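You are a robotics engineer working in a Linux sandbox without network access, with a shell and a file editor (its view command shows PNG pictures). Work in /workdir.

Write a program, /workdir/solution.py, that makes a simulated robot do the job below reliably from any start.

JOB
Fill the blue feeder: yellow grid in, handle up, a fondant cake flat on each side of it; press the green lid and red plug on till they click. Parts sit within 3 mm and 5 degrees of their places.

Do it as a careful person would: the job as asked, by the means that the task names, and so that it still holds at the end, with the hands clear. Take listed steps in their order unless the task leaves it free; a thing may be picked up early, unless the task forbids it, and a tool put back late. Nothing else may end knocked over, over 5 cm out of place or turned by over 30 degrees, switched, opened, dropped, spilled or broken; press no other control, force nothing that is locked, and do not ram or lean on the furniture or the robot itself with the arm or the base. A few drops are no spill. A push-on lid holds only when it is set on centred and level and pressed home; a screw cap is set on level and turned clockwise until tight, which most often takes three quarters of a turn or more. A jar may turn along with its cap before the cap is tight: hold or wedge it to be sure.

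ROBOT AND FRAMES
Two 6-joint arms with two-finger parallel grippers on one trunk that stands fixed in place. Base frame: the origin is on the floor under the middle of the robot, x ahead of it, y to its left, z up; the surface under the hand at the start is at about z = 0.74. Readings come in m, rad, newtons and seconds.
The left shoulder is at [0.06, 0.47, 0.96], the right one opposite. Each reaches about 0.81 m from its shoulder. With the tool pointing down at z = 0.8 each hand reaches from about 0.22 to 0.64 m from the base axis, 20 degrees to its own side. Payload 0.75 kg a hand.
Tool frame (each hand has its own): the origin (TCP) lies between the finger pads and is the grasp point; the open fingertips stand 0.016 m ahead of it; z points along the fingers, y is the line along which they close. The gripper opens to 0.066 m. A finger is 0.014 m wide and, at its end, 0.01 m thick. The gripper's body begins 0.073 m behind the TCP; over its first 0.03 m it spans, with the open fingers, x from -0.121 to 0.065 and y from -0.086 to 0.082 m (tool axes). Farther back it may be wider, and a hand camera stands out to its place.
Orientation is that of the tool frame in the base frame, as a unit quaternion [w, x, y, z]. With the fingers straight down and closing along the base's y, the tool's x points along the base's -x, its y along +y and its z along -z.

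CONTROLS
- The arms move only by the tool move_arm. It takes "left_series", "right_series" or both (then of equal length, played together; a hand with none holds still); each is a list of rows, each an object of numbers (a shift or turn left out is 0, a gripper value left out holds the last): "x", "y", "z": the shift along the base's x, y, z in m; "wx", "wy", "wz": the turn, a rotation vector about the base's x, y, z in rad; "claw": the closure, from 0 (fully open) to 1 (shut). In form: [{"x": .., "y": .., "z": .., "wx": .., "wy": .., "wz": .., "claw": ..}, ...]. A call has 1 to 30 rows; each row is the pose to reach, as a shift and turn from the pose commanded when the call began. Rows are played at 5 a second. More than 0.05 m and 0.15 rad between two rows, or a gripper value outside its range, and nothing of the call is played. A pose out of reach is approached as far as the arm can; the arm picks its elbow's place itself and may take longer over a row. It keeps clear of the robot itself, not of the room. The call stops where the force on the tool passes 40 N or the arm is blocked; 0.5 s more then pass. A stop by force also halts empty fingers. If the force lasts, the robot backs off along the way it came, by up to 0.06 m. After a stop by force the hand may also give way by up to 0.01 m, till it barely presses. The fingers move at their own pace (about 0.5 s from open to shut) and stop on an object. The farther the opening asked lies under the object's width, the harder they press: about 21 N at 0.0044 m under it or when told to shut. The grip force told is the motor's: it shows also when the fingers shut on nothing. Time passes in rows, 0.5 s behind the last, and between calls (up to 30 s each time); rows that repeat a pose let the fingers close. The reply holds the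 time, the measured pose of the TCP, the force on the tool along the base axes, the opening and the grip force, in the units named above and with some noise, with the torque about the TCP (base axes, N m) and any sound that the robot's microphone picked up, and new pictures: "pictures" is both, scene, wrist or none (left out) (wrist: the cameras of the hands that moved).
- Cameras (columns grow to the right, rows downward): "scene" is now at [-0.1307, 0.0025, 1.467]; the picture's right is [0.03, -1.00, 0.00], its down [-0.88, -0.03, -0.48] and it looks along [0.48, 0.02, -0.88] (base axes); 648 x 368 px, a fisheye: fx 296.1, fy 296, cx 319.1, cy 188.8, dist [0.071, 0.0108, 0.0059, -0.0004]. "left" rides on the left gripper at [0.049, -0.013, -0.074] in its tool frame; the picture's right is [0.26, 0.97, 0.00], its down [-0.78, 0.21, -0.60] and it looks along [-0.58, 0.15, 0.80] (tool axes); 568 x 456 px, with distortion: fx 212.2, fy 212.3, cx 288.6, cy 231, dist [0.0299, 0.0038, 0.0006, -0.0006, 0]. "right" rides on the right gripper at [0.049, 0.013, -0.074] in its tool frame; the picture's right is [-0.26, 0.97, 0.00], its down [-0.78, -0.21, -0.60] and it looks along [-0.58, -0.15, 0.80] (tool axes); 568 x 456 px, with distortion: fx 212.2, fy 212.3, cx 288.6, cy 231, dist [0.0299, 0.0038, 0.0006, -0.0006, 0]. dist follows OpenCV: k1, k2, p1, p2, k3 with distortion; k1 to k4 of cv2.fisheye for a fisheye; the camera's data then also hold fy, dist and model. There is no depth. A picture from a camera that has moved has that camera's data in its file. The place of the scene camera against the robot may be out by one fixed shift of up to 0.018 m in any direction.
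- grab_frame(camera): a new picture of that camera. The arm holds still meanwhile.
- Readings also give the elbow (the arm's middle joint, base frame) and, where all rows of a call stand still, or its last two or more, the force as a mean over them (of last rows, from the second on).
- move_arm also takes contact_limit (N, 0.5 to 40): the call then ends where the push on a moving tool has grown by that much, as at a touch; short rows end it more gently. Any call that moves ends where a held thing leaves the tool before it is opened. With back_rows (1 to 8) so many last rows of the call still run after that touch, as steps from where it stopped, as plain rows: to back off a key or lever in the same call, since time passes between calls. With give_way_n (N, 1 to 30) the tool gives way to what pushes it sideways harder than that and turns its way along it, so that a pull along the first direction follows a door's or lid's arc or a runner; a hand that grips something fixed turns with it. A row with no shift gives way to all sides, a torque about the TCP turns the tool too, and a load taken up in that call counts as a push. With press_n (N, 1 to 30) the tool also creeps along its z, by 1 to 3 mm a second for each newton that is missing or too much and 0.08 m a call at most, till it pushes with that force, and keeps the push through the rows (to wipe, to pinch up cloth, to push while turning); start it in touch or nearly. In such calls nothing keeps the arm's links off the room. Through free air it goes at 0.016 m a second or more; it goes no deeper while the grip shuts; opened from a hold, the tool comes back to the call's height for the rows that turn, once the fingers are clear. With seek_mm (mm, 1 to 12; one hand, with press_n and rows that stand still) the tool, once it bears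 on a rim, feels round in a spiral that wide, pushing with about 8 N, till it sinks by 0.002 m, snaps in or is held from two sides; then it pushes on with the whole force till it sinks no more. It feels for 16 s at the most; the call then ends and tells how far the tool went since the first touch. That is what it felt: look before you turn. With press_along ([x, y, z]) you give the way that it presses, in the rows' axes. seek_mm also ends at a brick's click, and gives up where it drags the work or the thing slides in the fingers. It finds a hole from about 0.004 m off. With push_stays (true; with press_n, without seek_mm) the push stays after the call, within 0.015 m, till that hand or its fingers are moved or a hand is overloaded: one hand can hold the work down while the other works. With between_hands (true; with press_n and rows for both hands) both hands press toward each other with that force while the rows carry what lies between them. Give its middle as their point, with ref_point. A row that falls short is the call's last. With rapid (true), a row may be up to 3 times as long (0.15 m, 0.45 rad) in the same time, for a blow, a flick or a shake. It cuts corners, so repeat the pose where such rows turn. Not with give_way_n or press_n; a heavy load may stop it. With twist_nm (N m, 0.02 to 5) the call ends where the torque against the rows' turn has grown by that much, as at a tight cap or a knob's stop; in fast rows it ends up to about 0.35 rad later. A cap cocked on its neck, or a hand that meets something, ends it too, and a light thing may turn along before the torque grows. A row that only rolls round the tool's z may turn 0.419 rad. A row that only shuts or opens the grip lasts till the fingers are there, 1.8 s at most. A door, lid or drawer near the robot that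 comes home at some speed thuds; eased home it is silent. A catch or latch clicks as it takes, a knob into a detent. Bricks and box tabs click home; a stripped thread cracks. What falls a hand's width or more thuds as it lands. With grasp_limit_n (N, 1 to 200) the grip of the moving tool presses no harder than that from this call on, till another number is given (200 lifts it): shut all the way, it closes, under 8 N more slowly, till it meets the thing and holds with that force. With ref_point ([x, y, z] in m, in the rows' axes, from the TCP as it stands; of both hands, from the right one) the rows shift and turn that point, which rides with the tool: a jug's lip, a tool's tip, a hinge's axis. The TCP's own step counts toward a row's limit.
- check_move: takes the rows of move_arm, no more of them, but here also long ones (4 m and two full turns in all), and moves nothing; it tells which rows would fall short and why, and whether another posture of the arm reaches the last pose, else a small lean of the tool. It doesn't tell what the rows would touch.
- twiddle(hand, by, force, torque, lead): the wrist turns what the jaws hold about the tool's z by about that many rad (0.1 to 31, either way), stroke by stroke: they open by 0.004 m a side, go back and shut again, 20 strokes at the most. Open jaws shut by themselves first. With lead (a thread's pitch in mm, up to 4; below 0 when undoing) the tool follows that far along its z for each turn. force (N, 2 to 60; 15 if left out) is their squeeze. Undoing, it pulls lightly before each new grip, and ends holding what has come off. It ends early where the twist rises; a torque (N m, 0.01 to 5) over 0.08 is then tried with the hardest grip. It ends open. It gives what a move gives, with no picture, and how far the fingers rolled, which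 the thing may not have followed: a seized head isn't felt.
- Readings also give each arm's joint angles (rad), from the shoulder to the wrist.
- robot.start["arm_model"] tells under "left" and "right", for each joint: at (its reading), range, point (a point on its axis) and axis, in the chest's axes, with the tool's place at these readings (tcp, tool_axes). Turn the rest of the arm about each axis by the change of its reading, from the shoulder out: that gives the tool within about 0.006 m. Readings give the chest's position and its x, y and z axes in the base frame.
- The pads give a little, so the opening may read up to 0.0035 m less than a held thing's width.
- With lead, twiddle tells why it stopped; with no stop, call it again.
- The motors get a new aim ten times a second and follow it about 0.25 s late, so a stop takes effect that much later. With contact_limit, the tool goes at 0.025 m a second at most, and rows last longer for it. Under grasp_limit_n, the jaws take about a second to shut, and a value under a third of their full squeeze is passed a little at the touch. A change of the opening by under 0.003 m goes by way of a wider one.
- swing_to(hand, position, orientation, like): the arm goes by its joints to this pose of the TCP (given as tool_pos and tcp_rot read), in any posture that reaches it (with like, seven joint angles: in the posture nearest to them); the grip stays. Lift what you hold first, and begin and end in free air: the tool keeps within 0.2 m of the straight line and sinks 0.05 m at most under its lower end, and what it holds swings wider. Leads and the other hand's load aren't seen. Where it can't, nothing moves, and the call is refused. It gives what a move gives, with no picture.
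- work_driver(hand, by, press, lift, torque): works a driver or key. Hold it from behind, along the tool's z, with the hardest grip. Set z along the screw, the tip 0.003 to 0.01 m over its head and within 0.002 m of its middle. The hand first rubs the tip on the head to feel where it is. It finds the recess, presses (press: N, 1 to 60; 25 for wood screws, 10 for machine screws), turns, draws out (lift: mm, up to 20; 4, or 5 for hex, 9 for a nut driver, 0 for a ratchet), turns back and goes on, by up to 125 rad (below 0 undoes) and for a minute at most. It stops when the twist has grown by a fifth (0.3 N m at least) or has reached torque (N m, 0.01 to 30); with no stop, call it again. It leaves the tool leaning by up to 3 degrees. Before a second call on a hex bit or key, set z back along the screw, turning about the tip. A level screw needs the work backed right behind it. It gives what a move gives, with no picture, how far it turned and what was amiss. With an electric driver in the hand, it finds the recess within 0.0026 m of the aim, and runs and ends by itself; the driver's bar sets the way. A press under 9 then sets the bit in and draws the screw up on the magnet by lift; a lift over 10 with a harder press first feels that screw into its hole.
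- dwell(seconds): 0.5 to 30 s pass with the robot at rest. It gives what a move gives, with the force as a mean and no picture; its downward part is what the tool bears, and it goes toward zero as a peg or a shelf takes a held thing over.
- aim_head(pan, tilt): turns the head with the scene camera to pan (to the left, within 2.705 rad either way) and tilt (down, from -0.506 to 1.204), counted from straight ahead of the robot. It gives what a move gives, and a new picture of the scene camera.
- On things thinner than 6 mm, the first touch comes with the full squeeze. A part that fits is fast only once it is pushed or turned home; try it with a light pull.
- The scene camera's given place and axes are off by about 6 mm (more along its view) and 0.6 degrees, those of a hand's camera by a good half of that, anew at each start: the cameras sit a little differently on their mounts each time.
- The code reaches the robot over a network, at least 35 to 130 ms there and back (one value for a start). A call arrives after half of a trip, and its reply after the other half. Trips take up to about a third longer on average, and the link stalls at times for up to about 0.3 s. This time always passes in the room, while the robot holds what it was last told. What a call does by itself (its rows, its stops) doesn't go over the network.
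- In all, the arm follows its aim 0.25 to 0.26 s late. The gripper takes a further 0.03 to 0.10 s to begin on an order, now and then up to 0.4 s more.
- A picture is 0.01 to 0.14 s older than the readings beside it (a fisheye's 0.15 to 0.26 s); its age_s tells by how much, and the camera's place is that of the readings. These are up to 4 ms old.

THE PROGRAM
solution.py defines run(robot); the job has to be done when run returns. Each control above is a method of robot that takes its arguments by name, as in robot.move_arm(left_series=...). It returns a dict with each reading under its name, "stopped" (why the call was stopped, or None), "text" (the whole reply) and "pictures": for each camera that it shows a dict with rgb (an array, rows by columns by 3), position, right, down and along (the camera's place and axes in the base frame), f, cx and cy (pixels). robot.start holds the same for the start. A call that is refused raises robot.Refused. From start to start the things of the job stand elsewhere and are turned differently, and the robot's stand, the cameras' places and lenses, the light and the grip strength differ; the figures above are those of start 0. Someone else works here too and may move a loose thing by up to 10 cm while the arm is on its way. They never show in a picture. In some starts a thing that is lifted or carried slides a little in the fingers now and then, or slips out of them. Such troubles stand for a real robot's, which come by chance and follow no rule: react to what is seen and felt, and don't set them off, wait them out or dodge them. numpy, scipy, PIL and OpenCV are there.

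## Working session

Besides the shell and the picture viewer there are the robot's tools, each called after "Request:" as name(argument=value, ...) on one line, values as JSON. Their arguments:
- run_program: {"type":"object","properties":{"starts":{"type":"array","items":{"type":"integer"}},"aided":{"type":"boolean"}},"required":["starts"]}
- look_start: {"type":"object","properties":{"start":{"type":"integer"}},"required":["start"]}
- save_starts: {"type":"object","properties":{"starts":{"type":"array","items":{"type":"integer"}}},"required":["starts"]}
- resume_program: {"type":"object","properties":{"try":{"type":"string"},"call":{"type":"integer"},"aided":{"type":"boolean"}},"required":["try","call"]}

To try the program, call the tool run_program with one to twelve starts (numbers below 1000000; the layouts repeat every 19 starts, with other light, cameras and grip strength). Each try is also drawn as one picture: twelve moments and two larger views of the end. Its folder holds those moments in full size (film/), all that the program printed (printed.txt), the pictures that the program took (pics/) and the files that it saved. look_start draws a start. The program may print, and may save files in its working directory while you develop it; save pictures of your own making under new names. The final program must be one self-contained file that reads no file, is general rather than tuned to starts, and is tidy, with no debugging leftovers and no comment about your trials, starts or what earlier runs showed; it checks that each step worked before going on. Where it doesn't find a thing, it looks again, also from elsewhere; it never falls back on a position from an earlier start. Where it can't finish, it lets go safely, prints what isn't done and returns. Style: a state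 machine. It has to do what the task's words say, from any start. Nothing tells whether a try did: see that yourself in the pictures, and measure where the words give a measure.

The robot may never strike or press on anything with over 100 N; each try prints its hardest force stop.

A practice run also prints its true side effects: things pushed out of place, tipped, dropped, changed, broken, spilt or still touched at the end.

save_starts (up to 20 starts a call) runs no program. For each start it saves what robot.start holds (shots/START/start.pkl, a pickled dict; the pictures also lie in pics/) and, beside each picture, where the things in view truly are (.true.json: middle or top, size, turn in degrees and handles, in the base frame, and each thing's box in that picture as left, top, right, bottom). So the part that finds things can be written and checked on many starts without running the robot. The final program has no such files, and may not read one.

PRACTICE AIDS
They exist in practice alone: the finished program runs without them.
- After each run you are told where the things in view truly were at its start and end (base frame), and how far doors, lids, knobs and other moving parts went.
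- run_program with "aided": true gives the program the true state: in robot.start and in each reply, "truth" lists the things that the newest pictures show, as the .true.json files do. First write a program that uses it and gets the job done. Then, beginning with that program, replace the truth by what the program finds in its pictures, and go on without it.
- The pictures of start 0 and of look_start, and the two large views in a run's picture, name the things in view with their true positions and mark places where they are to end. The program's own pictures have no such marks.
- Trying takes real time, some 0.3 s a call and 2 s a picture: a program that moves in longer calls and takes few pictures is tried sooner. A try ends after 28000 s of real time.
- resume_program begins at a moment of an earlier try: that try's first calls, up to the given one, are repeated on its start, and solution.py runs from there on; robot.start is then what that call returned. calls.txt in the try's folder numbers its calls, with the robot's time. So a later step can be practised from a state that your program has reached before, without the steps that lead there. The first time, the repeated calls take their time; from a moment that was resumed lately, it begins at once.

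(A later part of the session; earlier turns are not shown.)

```bash
cd /workdir; cat dev/p1_geom.py dev/p2_shapes.py dev/p2b_parts.py dev/p3_view.py dev/p4_search.py
```

```text
import collections
import itertools
import re

import cv2
import numpy as np
from scipy.spatial.transform import Rotation

MM = 0.001
DEG = np.pi / 180
TABLE = 0.74
UP = np.array([0.0, 0.0, 1.0])


# ------------------------------------------------------------------ poses

def turn(vector):
    return cv2.Rodrigues(np.asarray(vector, float))[0]


def turn_vector(matrix):
    return Rotation.from_matrix(matrix).as_rotvec()


def pose(position=(0, 0, 0), rotation=np.eye(3)):
    result = np.eye(4)
    result[:3, :3], result[:3, 3] = rotation, position
    return result


def flat_pose(x, y, z, yaw=0.0):
    return pose((x, y, z), turn(UP * yaw))


def inverse(p):
    return pose(-p[:3, :3].T @ p[:3, 3], p[:3, :3].T)


def apply(p, points):
    return np.asarray(points) @ p[:3, :3].T + p[:3, 3]


def nudged(p, step):
    """The pose shifted by step[:3] and turned about its own origin by step[3:]."""
    return pose(p[:3, 3] + step[:3], turn(step[3:]) @ p[:3, :3])


def difference(a, b):
    """The step that nudges b onto a."""
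    return np.r_[a[:3, 3] - b[:3, 3], turn_vector(a[:3, :3] @ b[:3, :3].T)]


def yaw_of(p):
    return np.arctan2(p[1, 0], p[0, 0])


def wrapped(angle, period=2 * np.pi):
    return (angle + period / 2) % period - period / 2


def unit(vectors):
    return vectors / np.maximum(np.linalg.norm(vectors, axis=-1, keepdims=True), 1e-12)


def orthonormal(matrix):
    u, _, v = np.linalg.svd(matrix)
    return u @ v


def angle_about(axis, a, b):
    """The turn about axis that takes a toward b."""
    return np.arctan2(np.linalg.det([axis, a, b]), a @ b - (a @ axis) * (b @ axis))


def raised(place, height):
    return pose(place[:3, 3] + UP * height, place[:3, :3])


def sideways(offset):
    """How far an offset (shift and turn) takes the edges of a part sideways."""
    return np.linalg.norm([*offset[:2], 0.05 * offset[5]])


def misfit(place, goal, tolerance):
    """How far a pose is off a goal along the goal's length, across it and in turn, in tolerances (mm, mm, degrees)."""
    miss = difference(place, goal)
    along, across, _ = turn(-UP * yaw_of(goal)) @ miss[:3]
    return np.linalg.norm(np.array([along / MM, across / MM, miss[5] / DEG]) / tolerance)


def leaning(offset):
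    return np.hypot(*offset[3:5])


def variances(shift, angle):
    """A pose's covariance from spreads in mm and degrees, each one number or three."""
    return np.diag(np.r_[np.broadcast_to(shift, 3) * MM, np.broadcast_to(angle, 3) * DEG] ** 2)


# ------------------------------------------------------------------ shapes

class Shape:
    """A part as boxes and upright drums, with sample points along its edges.

    Its origin is the middle of its underside. Lengths are given in mm.
    """

    SPACING = 3.0

    def __init__(self, colour, extent=(0, 0, 0)):
        self.colour = colour
        self.half_length, self.half_width, self.height = np.array(extent) * MM
        self.boxes, self.drums, self.samples = [], [], []

    def _add(self, points, tangent, normal_a, normal_b, rounding, mark):
        columns = [np.broadcast_to(c, points.shape) for c in (points * MM, tangent, normal_a, normal_b)]
        extras = np.broadcast_to([rounding * MM, mark * MM], (len(points), 2))
        self.samples.append(np.hstack(columns + [extras]))

    def _line(self, start, end, normal_a, normal_b, rounding=0.0, mark=0, spacing=SPACING):
        length = np.linalg.norm(end - start)
        if length > 6:
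            steps = np.linspace(2.5, length - 2.5, max(2, int(length / spacing)))
            tangent = (end - start) / length
            self._add(start + steps[:, None] * tangent, tangent, normal_a, normal_b, rounding, mark)

    def _circle(self, radius, z, outward, upward, rounding=0.0, mark=0):
        angles = np.linspace(0, 2 * np.pi, 60, endpoint=False)
        radial = np.c_[np.cos(angles), np.sin(angles), 0 * angles]
        self._add(radial * radius + UP * z, np.cross(UP, radial), radial * outward, UP * upward, rounding, mark)

    def box(self, xs, ys, zs, rounding=0.0):
        bounds, axes = np.array([xs, ys, zs], float), np.eye(3)
        self.boxes.append(bounds.T * MM)
        for along, i, j in itertools.product(range(3), (0, 1), (0, 1)):
            a, b = (along + 1) % 3, (along + 2) % 3
            corner = axes[a] * bounds[a, i] + axes[b] * bounds[b, j]
            ends = [corner + axes[along] * value for value in bounds[along]]
            self._line(*ends, axes[a] * (2 * i - 1), axes[b] * (2 * j - 1), rounding)
        return self

    def drum(self, radius, zs, rounding=(0.0, 0.0)):
        self.drums.append(np.array([radius, *zs]) * MM)
        self._circle(radius, zs[0], 1, -1, rounding[0])
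        self._circle(radius, zs[1], 1, 1, rounding[1])
        return self

    def slot(self, xs, ys, z):
        """The outline of an opening in a level face."""
        corners = np.array([[xs[0], ys[0], z], [xs[1], ys[0], z], [xs[1], ys[1], z], [xs[0], ys[1], z]], float)
        gap = min(np.ptp(xs), np.ptp(ys))
        for start, end in zip(corners, np.roll(corners, -1, 0)):
            self._line(start, end, np.cross(UP, unit(end - start)), UP, mark=gap, spacing=7.0)
        return self

    def bore(self, radius, z):
        self._circle(radius, z, -1, 1, mark=radius)
        return self

    def open_topped(self, wall):
        """Marks the inner edges of the rim with the wall's thickness, taken negative."""
        for rows in self.samples:
            inward = ((rows[:, 6:8] + rows[:, 9:11]) * rows[:, :2]).sum(1) < 0
            rows[inward & np.isclose(rows[:, 2], self.height), 13] = -wall * MM
        return self

    def edges(self, eye):
        """Edge samples, with the outlines of the drums as seen from eye."""
        rows = list(self.samples)
        reach, bearing = np.hypot(*eye[:2]), np.arctan2(eye[1], eye[0])
        for radius, low, high in self.drums:
            for side in (-1, 1) if reach > radius * 1.1 else ():
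                angle = bearing + side * np.arccos(radius / reach)
                radial = np.array([np.cos(angle), np.sin(angle), 0])
                rows.append([np.r_[radial * radius + UP * z, UP, radial, radial, 0, 0]
                             for z in np.linspace(low + 2 * MM, high - 2 * MM, 7)])
        return np.vstack(rows)

    def hit(self, eye, rays):
        """How far each ray goes till it meets the shape, and which face it meets."""
        depth, face = np.full(len(rays), np.inf), np.zeros(len(rays), int)
        rays = np.where(np.abs(rays) < 1e-9, 1e-9, rays)

        def keep(near, far, faces):
            nearer = (near <= far) & (near > 0) & (near < depth)
            depth[nearer], face[nearer] = near[nearer], faces[nearer]

        for low, high in self.boxes:
            a, b = (low - eye) / rays, (high - eye) / rays
            near = np.minimum(a, b)
            keep(near.max(1), np.maximum(a, b).min(1), near.argmax(1))
        for radius, low, high in self.drums:
            square, half = (rays[:, :2] ** 2).sum(1), rays[:, :2] @ eye[:2]
            root = half ** 2 - square * (eye[:2] @ eye[:2] - radius ** 2)
            spread = np.sqrt(np.maximum(root, 0))
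            a, b = (low - eye[2]) / rays[:, 2], (high - eye[2]) / rays[:, 2]
            side, cap = (-half - spread) / square, np.minimum(a, b)
            far = np.where(root > 0, np.minimum((spread - half) / square, np.maximum(a, b)), -np.inf)
            keep(np.maximum(side, cap), far, np.where(cap > side, 2, 3))
        return depth, face


def span(half):
    return -half, half


def feeder_shape():
    shape = Shape('blue', (58, 66, 54)).box(span(55.5), span(63.5), (0, 4))
    for side in (-1, 1):
        shape.box(sorted((side * 55.5, side * 58)), span(66), (0, 54))
        shape.box(span(58), sorted((side * 63.5, side * 66)), (0, 54))
        shape.slot(span(40), sorted((side * 17.5, side * 43.5)), 4)
    return shape.open_topped(2.5)


def grid_shape():
    shape = Shape('yellow', (54, 62, 45)).box(span(54), span(62), (0, 2.7)).box(span(40), span(2), (1, 45), 1.5)
    for side, row, column in itertools.product((-1, 1), range(6), (-34, 0, 34)):
        y = side * (10.3 + 8 * row)
        shape.slot((column - 14.5, column + 14.5), (y - 2.2, y + 2.2), 2.7)
    return shape


FEEDER, GRID, LID, PLUG = 'feeder', 'grid', 'lid', 'plug'
CAKES = ('first cake', 'second cake')
CAKE_SHAPE = Shape('cream', (50, 21, 38)).box(span(50), span(21), (0.5, 37.7), 2.5)
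CAKE_IN_SHADE = Shape('pale', (50, 21, 38)).box(span(49.4), span(20.35), (0, 38.5))  # as it shows inside the feeder
SHAPES = {
    FEEDER: feeder_shape(),
    LID: Shape('green', (61.5, 69.5, 28)).box(span(61.5), span(69.5), (0, 10.5)).drum(18.5, (10.5, 28), (0, 1.5))
    .bore(10.3, 28),
    GRID: grid_shape(),
    CAKES[0]: CAKE_SHAPE,
    CAKES[1]: CAKE_SHAPE,
    PLUG: Shape('red', (15, 15, 23)).drum(15, (8, 23), (1, 2)).drum(9, (0, 8)),
}


# ------------------------------------------------------------------ pictures

def ramp(value, low, high):
    return np.clip((value - low) / (high - low), 0, 1)


class View:
    """One picture with its lens, its place as read, and maps of the parts' colours."""

    def __init__(self, picture, white=None):
        self.rgb = picture['rgb'].astype(np.float32)
        self.size = np.array(self.rgb.shape[1::-1])
        self.focal = np.array([picture['f'], picture['fy']])
        self.centre = np.array([picture['cx'], picture['cy']])
        self.dist = np.asarray(picture['dist'], float)
        self.fisheye = picture['model'] == 'fisheye'
        axes = np.c_[picture['right'], picture['down'], picture['along']]
        self.read_pose = pose(picture['position'], orthonormal(axes))
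        self.smooth = cv2.GaussianBlur(self.rgb, (0, 0), 0.7)
        self.white = self._table_tint() if white is None else white
        red, green, blue = np.moveaxis(np.log(self.smooth / self.white + 10), 2, 0)
        self.light = green
        self.cream = 2 * green - red - blue
        self.maps = {
            'blue': ramp(np.minimum(blue - red, 2 * (blue - green)), 0.12, 0.26),
            'green': ramp(np.minimum(green - red, green - blue), 0.08, 0.22),
            'yellow': ramp(green - blue - 2 * np.maximum(red - green - 0.2, 0), 0.3, 0.6) * ramp(red - green, -0.15, 0),
            'red': ramp(red - green - np.maximum(green - blue, 0), 0.25, 0.5),
        }
        grey = 1 - np.max(list(self.maps.values()), axis=0)
        self.dark = grey * ramp(-green, -np.log(72), -np.log(55))
        self.maps['cream'] = self.maps['pale'] = grey * (1 - self.dark)
        self.maps['black'] = grey * ramp(-green, -np.log(110), -np.log(80))

    def _table_tint(self):
        pixels = self.smooth[::3, ::3].reshape(-1, 3)
        pale = pixels[(pixels.min(1) > 80) & (pixels.max(1) < 245) & (pixels.min(1) > 0.66 * pixels.max(1))]
        return np.median(pale / pale[:, 1:2], axis=0).astype(np.float32) if len(pale) > 50 else np.ones(3, np.float32)

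    def _distort(self, xy):
        square = (xy ** 2).sum(-1, keepdims=True)
        if self.fisheye:
            radius = np.sqrt(square) + 1e-12
            angle = np.arctan(radius)
            return xy / radius * angle * (1 + sum(k * angle ** (2 * i + 2) for i, k in enumerate(self.dist)))
        k1, k2, p1, p2, k3 = self.dist
        square = np.minimum(square, 5.0)
        x, y = xy[..., :1], xy[..., 1:]
        skew = np.concatenate([2 * p1 * x * y + p2 * (square + 2 * x * x),
                               p1 * (square + 2 * y * y) + 2 * p2 * x * y], -1)
        return xy * (1 + square * (k1 + square * (k2 + square * k3))) + skew

    def project(self, points):
        """Pixels of points given in the camera's frame; far outside for what lies behind it."""
        depth = points[..., 2:]
        pixels = self._distort(points[..., :2] / np.maximum(depth, 1e-3)) * self.focal + self.centre
        return np.where(depth > 5 * MM, pixels, -1e3)

    def rays(self, pixels):
        goal = (np.asarray(pixels, float) - self.centre) / self.focal
        xy = goal.copy()
        for _ in range(25 if self.fisheye else 8):
            xy = xy * (np.linalg.norm(goal, axis=-1, keepdims=True) + 1e-9) / (
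                np.linalg.norm(self._distort(xy), axis=-1, keepdims=True) + 1e-9)
        xy = xy + (not self.fisheye) * (goal - self._distort(xy))
        return unit(np.concatenate([xy, np.ones_like(xy[..., :1])], -1))

    def inside(self, pixels, margin=0):
        return ((pixels >= margin) & (pixels <= self.size - 1 - margin)).all(-1)

    @staticmethod
    def sample(image, pixels):
        """The image's values at a two-dimensional array of pixels."""
        return cv2.remap(image, pixels.astype(np.float32), None, cv2.INTER_LINEAR, borderMode=cv2.BORDER_REPLICATE)


OUTLINE, LIP, CREASE, MARK = range(4)
Sighting = collections.namedtuple('Sighting', 'place information pull edges support')


def first_hits(bodies, rays):
    """For rays from the camera: depth, index of the body met (-1 for none) and its face."""
    depth, body, face = np.full(len(rays), np.inf), np.full(len(rays), -1), np.zeros(len(rays), int)
    for index, (shape, place) in enumerate(bodies):
        d, f = shape.hit(inverse(place)[:3, 3], rays @ place[:3, :3])
        nearer = d < depth
        depth[nearer], body[nearer], face[nearer] = d[nearer], index, f[nearer]
    return depth, body, face


def expected_edges(view, bodies, index):
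    """Where the edges of one of the bodies (shape, pose in the camera's frame) should show.

    Returns points in the body's frame, their pixels, outward normals in the picture and kinds.
    """
    shape, place = bodies[index]
    eye = inverse(place)[:3, 3]
    rows = shape.edges(eye)
    rows = rows[view.inside(view.project(apply(place, rows[:, :3])), 5)]
    points, tangent, a, b = (rows[:, i:i + 3] for i in (0, 3, 6, 9))
    rounding, gap, mark = rows[:, 12:13], rows[:, 13], rows[:, 13] > 0
    sight = unit(points - eye)
    depth = np.linalg.norm(points - eye, axis=1)
    across = unit(np.cross(tangent, sight))
    across *= np.where((across * np.where(mark[:, None], a, a + b)).sum(1) < 0, -1, 1)[:, None]
    probes = np.vstack([unit(sight + across * offset / view.focal[0]) for offset in (-2.5, -0.1, 0.1, 2.5)])
    depths, met, faces = (found.reshape(4, -1) for found in first_hits(bodies, probes @ place[:3, :3].T))
    body_in, body_0, body_1, body_out = met
    face_in, face_0, face_1, face_out = faces
    nearest = depths[1:3].min(0)
    shows = (nearest > depth - 1.5 * MM) & (body_0 == index) & (body_in == index)
    shows &= np.abs((sight * tangent).sum(1)) < 0.97
    outline = ~mark & (body_1 != index) & (body_out != index)
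    within = (body_1 == index) & (body_out == index) & (face_in == face_0) & (face_out == face_1)
    crease = ~mark & within & (face_0 != face_1) & (nearest < depth + 3 * MM)
    resolved = gap * (across * a).sum(1) * view.focal[0] / depth > 3.5
    facing = ((sight * a).sum(1) < 0) & ((sight * b).sum(1) < 0)
    lip = ~mark & ~facing & (gap * sight[:, 2] * view.focal[0] / depth > 1)
    keep = shows & (outline | lip | crease | (resolved & within & ((sight * b).sum(1) < -0.35)))
    points = points + rounding * (np.where(facing[:, None], unit(a + b), across) - a - b)
    points, tangent, across = points[keep], tangent[keep], across[keep]
    pixels = view.project(apply(place, points))
    along = unit(view.project(apply(place, points + tangent * 1e-4)) - pixels)
    normals = along[:, ::-1] * [1, -1]
    normals *= np.sign((normals * (view.project(apply(place, points + across * 1e-4)) - pixels)).sum(1))[:, None]
    return points, pixels, normals, np.select([lip, outline, mark], [LIP, OUTLINE, MARK], CREASE)[keep]


def find_edges(view, colour, pixels, normals, kinds, reach):
    """Searches along each normal for the edge. Returns its offset in pixels, a weight and whether a hand is beyond."""
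    pad = 5
    offsets = np.arange(-2 * reach - pad, 2 * reach + pad + 1) / 2
    line = pixels[:, None] + normals[:, None] * offsets[:, None]
    aside = normals[:, None, ::-1] * [1, -1]
    profile = sum(view.sample(view.smooth, line + aside * shift) for shift in (-1, 0, 1)) / 3
    own, dark = view.sample(view.maps[colour], line), view.sample(view.dark, line)
    count = len(offsets) - 2 * pad

    def at(values, shift):
        return values[:, pad + shift:pad + shift + count]

    slope = np.gradient(profile, axis=1) * 2
    strength = np.linalg.norm(slope, axis=2)
    peak = (at(strength, 0) >= at(strength, -1)) & (at(strength, 0) > at(strength, 1))
    inner, outer = at(own, -4), at(own, 4)
    if colour == 'cream':
        tint = view.sample(view.cream, line)
        fits = inner * np.maximum(1 - outer, ramp(at(tint, -5) - at(tint, 5), 0.0, 0.04))
    elif colour == 'pale':
        dark = 0 * dark
        fits = inner * ramp(at(profile[..., 2], -5) / (at(profile[..., 2], 5) + 1), 1.15, 1.5)
    else:
        beyond = [view.sample(view.maps[colour], at(line, 0) + normals[:, None] * reach * part)
                  for part in ((0.2, 0.35, 0.5) if reach > 6 else ())]
        fits = inner * (1 - np.max([outer, *beyond], axis=0))
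    falling = inner * np.maximum(at(slope[..., 0] + slope[..., 1], 0) < 0, 1 - outer)
    brightness = own * profile[..., 2] + 1
    lit = ramp(at(brightness, -3) / brightness.max(1, keepdims=True), 0.45, 0.7)
    fits = np.choose(kinds[:, None], [fits, falling * lit, inner * outer, falling])
    fits = fits * view.inside(at(line, 0), 3) * ramp(at(strength, 0), 1.5, 5.0)
    score = peak * fits * np.minimum(at(strength, 0), 25) ** 0.5 * np.exp(-0.7 * (offsets[pad:-pad] / reach) ** 2)
    best, rows = score.argmax(1), np.arange(len(pixels))
    before, middle, after = (at(strength, shift)[rows, best] for shift in (-1, 0, 1))
    fine = np.clip(0.5 * (after - before) / np.maximum(2 * middle - before - after, 1e-6), -0.5, 0.5)
    weight = (score[rows, best] > 0) * ramp(fits[rows, best], 0.3, 0.7)
    return offsets[pad:-pad][best] + fine / 2, weight, at(dark, 5)[rows, best]


def edge_slopes(view, place, points, normals):
    """Pixels of a body's points, and how they move along the normals as its pose is nudged."""
    seen = apply(place, points)
    pixels = view.project(seen)
    by_shift = np.stack([((view.project(seen + axis * 1e-5) - pixels) * normals).sum(1) / 1e-5
                         for axis in np.eye(3)], 1)
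    return pixels, np.c_[by_shift, np.cross(seen - place[:3, 3], by_shift)]


def fit_pose(view, place, prior, spread, points, targets, normals, weights, reach):
    """Robustly moves a pose so that its points fall on the edges found. Also returns the information."""
    stiffness = np.linalg.inv(spread)
    for _ in range(4):
        pixels, slopes = edge_slopes(view, place, points, normals)
        misses = ((pixels - targets) * normals).sum(1)
        weighted = slopes.T * weights / (1 + (misses / (reach / 4)) ** 2) * min(1, 3 / reach) ** 2
        information, pull = weighted @ slopes, weighted @ misses
        step = -np.linalg.solve(information + stiffness, pull + stiffness @ difference(place, prior))
        place = nudged(place, step)
    return place, information, pull + information @ step, misses


def spill(view, shape, place):
    """How much of a part's colour shows close round its outline, against how much shows within it."""
    rows, columns = np.nonzero(view.maps[shape.colour][::2, ::2] > 0.95)
    eye, rays = inverse(place)[:3, 3], view.rays(np.c_[columns, rows][::1 + len(rows) // 3000] * 2) @ place[:3, :3]
    half = np.array([shape.half_length, shape.half_width, shape.height / 2])

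    def meets(margin):
        ends = [(UP * half + sign * (half + margin) - eye) / (rays + 1e-12) for sign in (-1, 1)]
        return np.maximum(*ends).min(1) > np.minimum(*ends).max(1).clip(0)

    within = meets(4 * MM + 2 * np.linalg.norm(eye) / view.focal[0])
    return (meets(np.array([45, 45, 0]) * MM) & ~within).sum() / (within.sum() + 10)


def track(view, bodies, index, spread):
    """Fits one of the bodies to the picture, starting from its pose, which has the covariance spread."""
    bodies = list(bodies)
    shape, prior = bodies[index]
    place, reach, last_rounds, coloured = prior, None, 2, shape.colour not in ('cream', 'pale')
    while last_rounds:
        bodies[index] = shape, place
        points, pixels, normals, kinds = expected_edges(view, bodies, index)
        if len(points) < 12:
            return None
        if reach is None:
            slopes = edge_slopes(view, place, points, normals)[1]
            reach = int(np.clip(2 * np.percentile(np.sqrt(((slopes @ spread) * slopes).sum(1)), 75), 4, 36))
        offsets, weights, hidden = find_edges(view, shape.colour, pixels, normals, kinds, reach)
        bold = kinds <= LIP
        if reach > 4 and coloured and (weights[bold] > 0.5).sum() > 25:
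            weights = weights * bold
        weights = weights * (1 - hidden * bold)
        spacing = Shape.SPACING * MM * view.focal[0] / np.linalg.norm(apply(place, points), axis=1)
        trust = weights * np.minimum(spacing / 4, 1) * np.where(bold, 1.0, 0.4)
        place, information, pull, misses = fit_pose(
            view, place, prior, spread, points, pixels + normals * offsets[:, None], normals, trust, reach)
        last_rounds -= reach == 2
        reach = max(2, int(reach * 0.7))
    covered = view.sample(view.dark, pixels[:, None] + normals[:, None] * [[-2.5], [2.5]]).max(1) > 0.5
    covered |= view.sample(view.maps['black'], (pixels - 2.5 * normals)[:, None])[:, 0] > 0.5
    counted = ~covered & (kinds != CREASE)
    matched = (weights > 0.3) & (np.abs(misses) < 1.0)
    support = (matched & counted).sum() / (counted.sum() + 5)
    if coloured and support > 0.5:
        support -= min(spill(view, shape, place), 0.3)
    return Sighting(place, information, pull, int(matched.sum()), support)


# ------------------------------------------------------------------ searching the table

CELL = 2.5 * MM
SEARCH_CENTRE, SEARCH_RADIUS = np.array([0.46, 0.05]), 0.62
SEARCH_XS, SEARCH_YS = (0.15, 0.78), (-0.52, 0.62)


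def rectangle_scores(evidence, length, width, weakest_side):
    """For each cell, how much a rectangle of that many cells stands out from its four sides."""
    band = 4
    inside = cv2.blur(evidence, (length - 2, width - 2))
    flank, end = cv2.blur(evidence, (length - 2, band - 1)), cv2.blur(evidence, (band - 1, width - 2))
    sides = [np.roll(strip, sign * (size + band) // 2, axis)
             for strip, size, axis in ((flank, width, 0), (end, length, 1)) for sign in (-1, 1)]
    mean = inside - sum(sides) / 4
    return 0.7 * (inside - np.max(sides, axis=0)) + 0.3 * np.minimum(mean, 0.3) if weakest_side else mean


def likely_places(view, camera, shape, floor, count):
    """Upright poses at the height floor at which the picture looks most like that shape, best first."""
    cream = shape.colour == 'cream'
    height = {'cream': shape.height, 'red': 0.018, 'blue': 0.027}.get(shape.colour, 0.006)
    half = int(SEARCH_RADIUS / CELL)
    x, y = np.meshgrid(*(centre + np.arange(-half, half + 1) * CELL for centre in SEARCH_CENTRE))
    pixels = view.project(apply(inverse(camera), np.stack([x, y, np.full_like(x, floor + height)], -1)))
    own = view.sample(view.maps[shape.colour], pixels) * view.inside(pixels)
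    if cream:
        tone = view.sample(view.light + 1.5 * view.cream, pixels)
        level = np.median(tone[own > 0.9]) if (own > 0.9).any() else 0
        coarse = np.clip((np.where(own > 0.9, tone, level) - level) * 200 + 128, 0, 255).astype(np.uint8)
        relief = tone - level - (cv2.medianBlur(coarse, 61).astype(np.float32) - 128) / 200
        evidence = np.where(own > 0.9, np.clip(relief, -0.05, 0.3), -0.05).astype(np.float32)
    else:
        evidence = own.astype(np.float32)
    length, width = (2 * int(size / CELL) + 1 for size in (shape.half_length, shape.half_width))
    best, best_yaw = np.zeros_like(evidence), np.zeros_like(evidence)
    for degrees in range(0, 180, 180 if shape.colour == 'red' else 6):
        rotation = cv2.getRotationMatrix2D((half, half), degrees, 1)
        scores = rectangle_scores(cv2.warpAffine(evidence, rotation, x.shape), length, width, cream)
        scores = cv2.warpAffine(scores, rotation, x.shape, flags=cv2.INTER_LINEAR | cv2.WARP_INVERSE_MAP)
        best_yaw[scores > best] = degrees * DEG
        best = np.maximum(best, scores)
    best *= (x > SEARCH_XS[0]) & (x < SEARCH_XS[1]) & (y > SEARCH_YS[0]) & (y < SEARCH_YS[1])
    places = []
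    while len(places) < count and best.max() > (0.04 if cream else 0.25):
        at = np.unravel_index(best.argmax(), best.shape)
        places.append(flat_pose(x[at], y[at], floor, best_yaw[at]))
        best[np.hypot(x - x[at], y - y[at]) < 2 * shape.half_width] = 0
    return places
```

```bash
cd /workdir; cat dev/p5_arm.py dev/p6_belief.py
```

```text
# ------------------------------------------------------------------ arms

SIDES = ('left', 'right')
PAD = pose((3.6 * MM, 0, 9.5 * MM))  # the hand's frame, between the pads 6 mm behind the fingertips, in the tool's
FINGERTIPS = np.array([(-7, 0, 6), (7, 0, 6)]) * MM  # the corners of a fingertip, in the hand's frame
PLAY = np.array([3.0, 16.0, 9.0, 4.0, 6.0, 4.0]) * 1e-3  # how far friction lets each joint trail its command
STIFFNESS = np.array([225.0, 165.0, 285.0, 60.0, 150.0, 15.0])  # N m a rad
BACKLASH = np.array([1.0, 1.5, 2.0, 4.0, 5.0, 4.0]) * 1e-3  # how far each joint may be from its reading after a move
DRIFT = np.array([1.5, 2.5, 3.0, 4.0, 4.0, 4.0]) * 1e-3  # how far that may change over a rad of travel
OPEN = 0.066


def other(side):
    return SIDES[side == 'left']


def nominal_mount(side):
    sign = 1 if side == 'left' else -1
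    axes = np.c_[[0.26 * sign, 0.97, 0], [-0.78, 0.21 * sign, -0.6], [-0.58, 0.15 * sign, 0.8]]
    return inverse(PAD) @ pose((0.049, -0.013 * sign, -0.074), orthonormal(axes))


def calibrate_mount(view, side, opening):
    """The hand camera's pose in the hand's frame, from the outlines of the open fingers. None if they don't show."""
    points, tangents, outward = [], [], []
    for sign in (-1, 1):
        inner = opening / MM / 2 + 0.35
        lines = (((5, inner + 1.7, 5.7), (0.266, 0.253, -1), np.linspace(3, 24, 12), (1, 1, 0)),
                 ((0, inner, 5.7), (1, 0, 0), np.linspace(-2.4, 2.4, 6), (0, -1, 1)),
                 ((-5, inner, 5.7), (-0.266, 0.057, -1), np.linspace(3, 36, 12), (-1, -1, 0)))
        for start, direction, steps, out in lines:
            for step in steps:
                points.append((start + step * np.array(direction)) * [1, sign, 1] * MM)
                tangents.append(np.array(direction) * [1, sign, 1])
                outward.append(np.array(out) * [1, sign, 1])
    points, tangents, outward = map(np.array, (points, tangents, outward))
    place = prior = inverse(nominal_mount(side))
    for reach in (26, 24, 16, 8, 4, 2):
        pixels = view.project(apply(place, points))
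        normals = unit(view.project(apply(place, points + tangents * 1e-4)) - pixels)[:, ::-1] * [1, -1]
        normals *= np.sign((normals * (view.project(apply(place, points + outward * 1e-4)) - pixels)).sum(1))[:, None]
        offsets, weights, _ = find_edges(view, 'black', pixels, normals, np.full(len(points), OUTLINE), reach)
        place, _, _, misses = fit_pose(view, place, prior, variances(6, 0.3), points,
                                       pixels + normals * offsets[:, None], normals, weights * 3, reach)
    return inverse(place) if ((weights > 0.5) & (np.abs(misses) < 0.7)).sum() > 0.8 * len(points) else None


class Arm:
    """One arm's kinematics and its latest readings."""

    JOINTS = [0, 1, 3, 4, 5, 6]

    def __init__(self, side, start):
        model = start['arm_model'][side]
        chest = pose(start['chest position'], orthonormal(np.array(start['chest axes']).T))
        self.side = side
        self.rest = np.array(model['at'])[self.JOINTS]
        self.limits = np.array(model['range'])[self.JOINTS]
        self.points = apply(chest, model['point'])[self.JOINTS]
        self.axes = unit(np.array(model['axis'])[self.JOINTS] @ chest[:3, :3].T)
        self.tool = chest @ pose(model['tcp'], orthonormal(np.array(model['tool_axes']).T))
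        self.shoulder = self.points[1]
        self.play = np.zeros(6)  # how far the command is ahead of the readings
        self.ways = np.zeros(6)  # which way each joint was last driven
        self.read(start)

    def read(self, reply):
        """Takes the joints from the tool's pose, which is read more finely than they are."""
        w, *xyz = reply[f'{self.side}_tcp_rot']
        fine = self.solve(pose(reply[f'{self.side}_tool_pos'], Rotation.from_quat([*xyz, w]).as_matrix()))
        coarse = np.array(reply[f'{self.side}_joint angles'])[self.JOINTS]
        self.joints = fine if fine is not None and np.abs(fine - coarse).max() < 0.03 else coarse
        self.opening = reply[f'{self.side}_width']

    def forward(self, joints):
        rotation, shift = np.eye(3), np.zeros(3)
        for axis, point, change in zip(self.axes, self.points, joints - self.rest):
            step = turn(axis * change)
            shift, rotation = shift + rotation @ (point - step @ point), rotation @ step
        return pose(shift, rotation) @ self.tool

    def slopes(self, place):
        """How a pose that rides on the hand shifts and turns with each joint, one column a joint."""
        mount = inverse(self.forward(self.joints)) @ place
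        return np.array([difference(self.forward(self.joints + step) @ mount, place) / 1e-5
                         for step in np.eye(6) * 1e-5]).T

    def elbow(self, joints):
        waist, lift = self.axes[:2] * (joints - self.rest)[:2, None]
        return self.shoulder + turn(waist) @ turn(lift) @ (self.points[2] - self.shoulder)

    def wrist(self, tool):
        return apply(tool @ inverse(self.tool), self.points[4])

    def solve(self, tool):
        """The joints for a pose of the tool, elbow up and wrist bent down; None beyond the arm's length."""
        waist, lift, bend, twist, pitch, roll = self.axes
        upper, fore = self.points[2] - self.shoulder, self.points[4] - self.points[2]
        goal = self.wrist(tool) - self.shoulder
        cosine = (goal @ goal - upper @ upper - fore @ fore) / (2 * np.linalg.norm(upper) * np.linalg.norm(fore))
        if abs(cosine) > 0.995:
            return None
        change = np.zeros(6)
        change[0] = angle_about(waist, upper + fore, goal)
        change[2] = np.arccos(cosine) - angle_about(bend, upper, fore)
        change[1] = angle_about(lift, upper + turn(bend * change[2]) @ fore, turn(-waist * change[0]) @ goal)
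        arm = turn(waist * change[0]) @ turn(lift * change[1]) @ turn(bend * change[2])
        remaining = arm.T @ tool[:3, :3] @ self.tool[:3, :3].T
        change[4] = np.arccos(np.clip(twist @ remaining @ roll, -1, 1)) - angle_about(pitch, twist, roll)
        change[3] = angle_about(twist, turn(pitch * change[4]) @ roll, remaining @ roll)
        remaining = turn(-pitch * change[4]) @ turn(-twist * change[3]) @ remaining
        change[5] = angle_about(roll, pitch, remaining @ pitch)
        return wrapped(self.rest + change)


# ------------------------------------------------------------------ belief

def leans(angles, directions):
    return [angle * DEG * turn(UP * way * DEG)[0] for angle in angles for way in range(0, 360, 360 // directions)]


LEANS = {
    'yellow': [np.zeros(3), *leans((13, 27), 4)],
    'green': [np.zeros(3), *leans((13, 27), 4)],
    'cream': [np.zeros(3), *leans((14, 28), 4), *leans((45, 90), 2)],
    'red': [np.zeros(3), *leans((30,), 4), *leans((90,), 12), *leans((180,), 1)],
}


class Belief:
    """A Kalman estimate of the arms' reading errors, the scene camera's pose and the parts' poses.

    A part's pose is kept relative to its parent: the table (None), a hand or another part.
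    """

    def __init__(self, arms):
        self.arms = arms
        self.mounts = {side: nominal_mount(side) for side in SIDES}
        self.parents, self.lost = {}, set()
        self.values, self.blocks = {}, {}
        names = [side + kind for side in SIDES for kind in (' joints', ' pad')] + ['scene', *SHAPES]
        for index, name in enumerate(names):
            self.blocks[name] = slice(6 * index, 6 * index + 6)
        self.cov = np.zeros((6 * len(names), 6 * len(names)))
        for side in SIDES:
            self._reset(side + ' joints', np.zeros(6), np.diag((np.array([1, 1.2, 1.2, 3, 2, 2.5]) * DEG) ** 2))
            self._reset(side + ' pad', PAD, variances(3.5, 0.5))

    def _reset(self, name, value, spread):
        block = self.blocks[name]
        self.cov[block, :] = self.cov[:, block] = 0
        self.cov[block, block], self.values[name] = spread, value

    def loosen(self, name, spread):
        self.cov[self.blocks[name], self.blocks[name]] += spread

    def set_scene_camera(self, read_pose):
        self._reset('scene', read_pose, variances(10, 0.7))

    def set_mount(self, side, mount):
        self.mounts[side] = mount
        self._reset(side + ' pad', PAD, variances(1.2, 0.5))

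    def doubt_arm(self, side, spreads):
        self.loosen(side + ' joints', np.diag(spreads ** 2))

    def put(self, name, place, parent, spread):
        """Starts a part afresh at that pose in the base frame."""
        self.parents[name] = parent
        self.lost.discard(name)
        self._reset(name, inverse(self.place(parent)) @ place, spread)

    def root(self, name):
        """The part that this one sits in or on, in the end; itself if it is loose."""
        return self.root(self.parents[name]) if self.parents.get(name) in SHAPES else name

    def lose(self, name):
        self.lost.add(self.root(name))

    def known(self):
        return [name for name in self.parents if self.root(name) not in self.lost]

    def held_by(self, side):
        return [name for name in self.known() if self.parents[name] == side]

    def place(self, name, values=None):
        """The pose of a part or a hand in the base frame."""
        values = values or self.values
        if name is None:
            return np.eye(4)
        if name in SIDES:
            return self.arms[name].forward(self.arms[name].joints + values[name + ' joints']) @ values[name + ' pad']
        return self.place(self.parents[name], values) @ values[name]

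    def camera(self, name, values=None):
        return (values or self.values)['scene'] if name == 'scene' else self.place(name, values) @ self.mounts[name]

    def joints_for(self, side, hand):
        """The readings at which the hand truly has that pose, or None."""
        joints = self.arms[side].solve(hand @ inverse(self.values[side + ' pad']))
        return None if joints is None else joints - self.values[side + ' joints']

    def hand_at(self, side, joints):
        return self.arms[side].forward(joints + self.values[side + ' joints']) @ self.values[side + ' pad']

    def _chain(self, name):
        if name is None or name == 'scene':
            return [name] if name else []
        return [name + ' joints', name + ' pad'] if name in SIDES else [name] + self._chain(self.parents[name])

    @staticmethod
    def _stepped(value, step):
        return value + step if value.ndim == 1 else nudged(value, step)

    def relative(self, camera, name):
        """A part's pose in a camera's frame, and how it changes with the whole estimate."""
        def seen(values):
            return inverse(self.camera(camera, values)) @ self.place(name, values)

        here, slopes = seen(self.values), np.zeros((6, len(self.cov)))
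        for key in set(self._chain(camera)) ^ set(self._chain(name)):
            for index, step in enumerate(np.eye(6) * 1e-5):
                moved = seen({**self.values, key: self._stepped(self.values[key], step)})
                slopes[:, self.blocks[key].start + index] = difference(moved, here) / 1e-5
        return here, slopes

    def leeway(self, name):
        """How far a part, and what it sits on, may have been moved or have slid unnoticed, as a covariance."""
        spread = np.zeros_like(self.cov)
        for key in set(self._chain(name)) & set(SHAPES):
            parent, block = self.parents[key], self.blocks[key]
            spread[block, block] = (variances((7, 7, 0), (0, 0, 5)) if parent is None else
                                    variances((3, 0.3, 3), (1, 5, 2)) if parent in SIDES else variances(1, 1))
        return spread

    def fuse(self, camera, name, sighting, first=True):
        """Takes a sighting in. A surprise is put down to the part having moved, unless it has just been seen."""
        scale = np.r_[np.ones(3), np.full(3, 20.0)]
        strengths, directions = np.linalg.eigh(sighting.information * np.outer(scale, scale))
        roots, directions = np.sqrt(strengths[strengths > 1e3]), directions[:, strengths > 1e3]
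        whiten = (directions * roots).T / scale
        offset = directions.T @ (sighting.pull * scale) / roots
        roughness = 0.4 if name in CAKES else 0.08
        noise = np.eye(len(roots)) + whiten @ variances(roughness, roughness) @ whiten.T
        start, step = dict(self.values), np.zeros(len(self.cov))

        def surprise():
            return miss @ np.linalg.solve(slopes @ self.cov @ slopes.T + noise, miss)

        for round_ in range(3):
            here, slopes = self.relative(camera, name)
            slopes = whiten @ slopes
            miss = slopes @ step - whiten @ difference(here, sighting.place) - offset
            self.surprise = self.surprise if round_ else surprise()  #dev
            if round_ == 0 and surprise() > 30:
                leeway = self.leeway(name) * first
                self.cov += leeway
                self.cov += leeway * np.clip(surprise() / 2 - 3, 0, 30)
                for side in set(SIDES) & {camera, self.parents[name]}:
                    self.doubt_arm(side, DRIFT * (0.5 if first else 1.5))
            gain = self.cov @ slopes.T @ np.linalg.inv(slopes @ self.cov @ slopes.T + noise)
            step = gain @ miss
            self.values = {key: self._stepped(value, step[self.blocks[key]]) for key, value in start.items()}
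        self.cov -= gain @ slopes @ self.cov
        self.cov = (self.cov + self.cov.T) / 2

    def bodies(self, camera):
        """The names of the known parts, and their shapes and poses in a camera's frame."""
        to_camera, names = inverse(self.camera(camera)), self.known()
        shapes = [CAKE_IN_SHADE if name in CAKES and self.parents[name] == FEEDER else SHAPES[name] for name in names]
        return names, [(shape, to_camera @ self.place(name)) for name, shape in zip(names, shapes)]

    def sight(self, camera, view, name, thorough=False):
        """Looks for a part where it is believed to be, then ever farther round there. Returns a sighting or None."""
        names, bodies = self.bodies(camera)
        index, slopes = names.index(name), self.relative(camera, name)[1]
        narrow = slopes @ self.cov @ slopes.T + variances(0.7, 0.4)
        wide = narrow + slopes @ self.leeway(name) @ slopes.T
        shape, expected = bodies[index]
        searches = [(expected, narrow), (expected, wide)]
        if thorough:
            scale = np.r_[np.ones(3), np.full(3, 0.05)]
            sizes, directions = np.linalg.eigh(wide * np.outer(scale, scale))
            searches += [(nudged(expected, directions[:, k] / scale * np.sqrt(sizes[k]) * far), wide)
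                         for far in (2, -2, 4, -4) for k in (5, 4, 3)]
        best, to_beat = None, 0.5
        for count, (start, spread) in enumerate(searches):
            bodies[index] = shape, start
            sighting, handicap = track(view, bodies, index, spread), (0, 0.04, 0.12)[min(count, 2)]
            if sighting and sighting.edges > 25 and sighting.support - handicap > to_beat:
                best, to_beat = sighting, sighting.support - handicap
            self.last = sighting  #dev
            if best and best.support > (0.75 if count else 0.9):
                break
        return best

    def observe(self, views, names):
        """Brings the parts up to date from the cameras' views, in their order. Returns those that no camera saw.

        A glimpse of a large part counts only beside a good view of it, or where there is none to be had.
        """
        unseen = list(names)
        for thorough, choosy in ((False, True), (True, True), (False, False)):
            pairs = sorted(itertools.product(views, unseen), key=lambda pair: self.parents[pair[1]] != pair[0])
            for camera, name in pairs:
                sighting = self.sight(camera, views[camera], name, thorough)
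                if sighting and choosy and name in unseen and name in (FEEDER, GRID, LID) and sighting.edges < 60:
                    sighting = None
                if sighting:
                    self.fuse(camera, name, sighting, name in unseen)
                    unseen = [rest for rest in unseen if rest != name]
                note(camera + '!' * thorough, name, sighting or self.last, self.surprise if sighting else -1)  #dev
        return unseen

    def _saved(self):
        return dict(self.values), dict(self.parents), set(self.lost), self.cov.copy()

    def _restore(self, saved):
        self.values, self.parents, self.lost, self.cov = (item.copy() for item in saved)

    def _is_twin(self, name, place):
        """Whether another part of the same shape is known to lie there."""
        return any(np.linalg.norm((self.place(twin) - place)[:3, 3]) < 0.03
                   for twin in self.known() if twin != name and SHAPES[twin] is SHAPES[name])

    def heights(self, points, without):
        """The height of what lies under each of the points: the table, or a part other than that one."""
        eye = np.r_[points[:, :2].mean(0), 100.0]
        bodies = [(SHAPES[name], pose(-eye) @ self.place(name))
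                  for name in self.known() if name != without and self.parents[name] not in SIDES]
        return np.maximum(eye[2] - first_hits(bodies, unit(points - eye))[0], TABLE)

    def search(self, camera, view, name):
        """Searches the whole table for an upright part, along with what it sits on. Returns whether it was found."""
        shape, root, found, before = SHAPES[name], self.root(name), [], self._saved()
        old_yaw = yaw_of(self.place(root)) if root in self.parents else 0
        seat = np.eye(4) if root == name else inverse(self.place(root)) @ self.place(name)
        yaws = {'blue': range(0, 180, 30), 'cream': (0,), 'red': (0,)}.get(shape.colour, (0, 90))
        spread = variances((8, 8, 0.1), (0.1, 0.1, 0.1 if name == PLUG else 12))

        def stand(place):
            base = place @ inverse(seat)
            yaw = old_yaw + wrapped(yaw_of(base) - old_yaw, np.pi)
            self.put(root, flat_pose(*base[:2, 3], TABLE, yaw), None, spread)

        for place in likely_places(view, self.camera(camera), shape, TABLE + seat[2, 3], 4 if name in CAKES else 2):
            if not self._is_twin(name, place):
                for yaw in yaws:
                    stand(place @ flat_pose(0, 0, 0, yaw * DEG))
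                    found.append(self.sight(camera, view, name))
            if any(found) and name not in CAKES:
                break
        if not any(found):
            self._restore(before)
            return False
        stand(self.camera(camera) @ max(filter(None, found), key=lambda sighting: sighting.support).place)
        sighting = self.sight(camera, view, name)
        if sighting:
            self.fuse(camera, name, sighting)
        return True

    def resting_poses(self, name, spots):
        """Ways in which a part might lie at these spots, let down onto whatever is there."""
        shape = SHAPES[name]
        middle, outline = pose(UP * shape.height / 2), shape.edges(np.zeros(3))[:, :3]
        for spot, lean in itertools.product(spots, LEANS[shape.colour]):
            place = flat_pose(*spot[:3, 3], yaw_of(spot)) @ middle @ pose(rotation=turn(lean)) @ inverse(middle)
            points = apply(place, outline)
            yield raised(place, (self.heights(points, name) - points[:, 2]).max())

    def search_fallen(self, views, name, spots):
        """Searches for a part that may lean, or lie on others, at these spots and wherever its colour shows."""
        shape, before, spots, guesses = SHAPES[name], self._saved(), list(spots), []
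        for camera, floor in itertools.product(views, (TABLE, TABLE + SHAPES[FEEDER].height)):
            for place in likely_places(views[camera], self.camera(camera), shape, floor, 1):
                if all(np.linalg.norm((place - spot)[:2, 3]) > 0.02 for spot in spots):
                    spots += [place, place @ flat_pose(0, 0, 0, 90 * DEG)] if name in (GRID, LID) else [place]
        places = list(self.resting_poses(name, spots))
        for camera in [camera for camera in views if camera in SIDES] or views:
            eye, others = self.camera(camera), self.bodies(camera)[1]
            for place in places:
                sighting = track(views[camera], [(shape, inverse(eye) @ place), *others], 0, variances(6, 8))
                if sighting and sighting.edges > 20 and not self._is_twin(name, eye @ sighting.place):
                    guesses.append((sighting.support, eye @ sighting.place))
        guesses.sort(key=lambda guess: -guess[0])
        best, to_beat, tried = before, 0.3, []
        for _, place in guesses:
            if len(tried) < 8 and all(np.linalg.norm(apply(place - old, np.eye(3) * 0.03)) > 0.01 for old in tried):
                tried.append(place)
                self._restore(before)
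                merit = self._try_out(views, name, place)
                note('?', name + show(difference(self.place(name), pose(UP * TABLE))) + '%.2f' % merit, None, 0)  #dev
                if merit > to_beat:
                    best, to_beat = self._saved(), merit
        self._restore(best)
        return best is not before

    def _try_out(self, views, name, place):
        """Takes a part to lie about there, flat if it is nearly so. Returns how well the views bear that out."""
        floor = self.heights(place[None, :3, 3], name)[0]
        flat = place[2, 2] > np.cos(9 * DEG) and -4 * MM < place[2, 3] - floor < 10 * MM
        if flat:
            self.put(name, flat_pose(*place[:2, 3], floor, yaw_of(place)), None, variances((4, 4, 0.5), (0.3, 0.3, 4)))
        else:
            self.put(name, place, None, variances(4, 4))
        merit = 0.0
        for camera, view in views.items():
            sighting = self.sight(camera, view, name)
            if sighting:
                self.fuse(camera, name, sighting, False)
                merit += sighting.support - 0.4 + 0.05 * flat
        return merit
```

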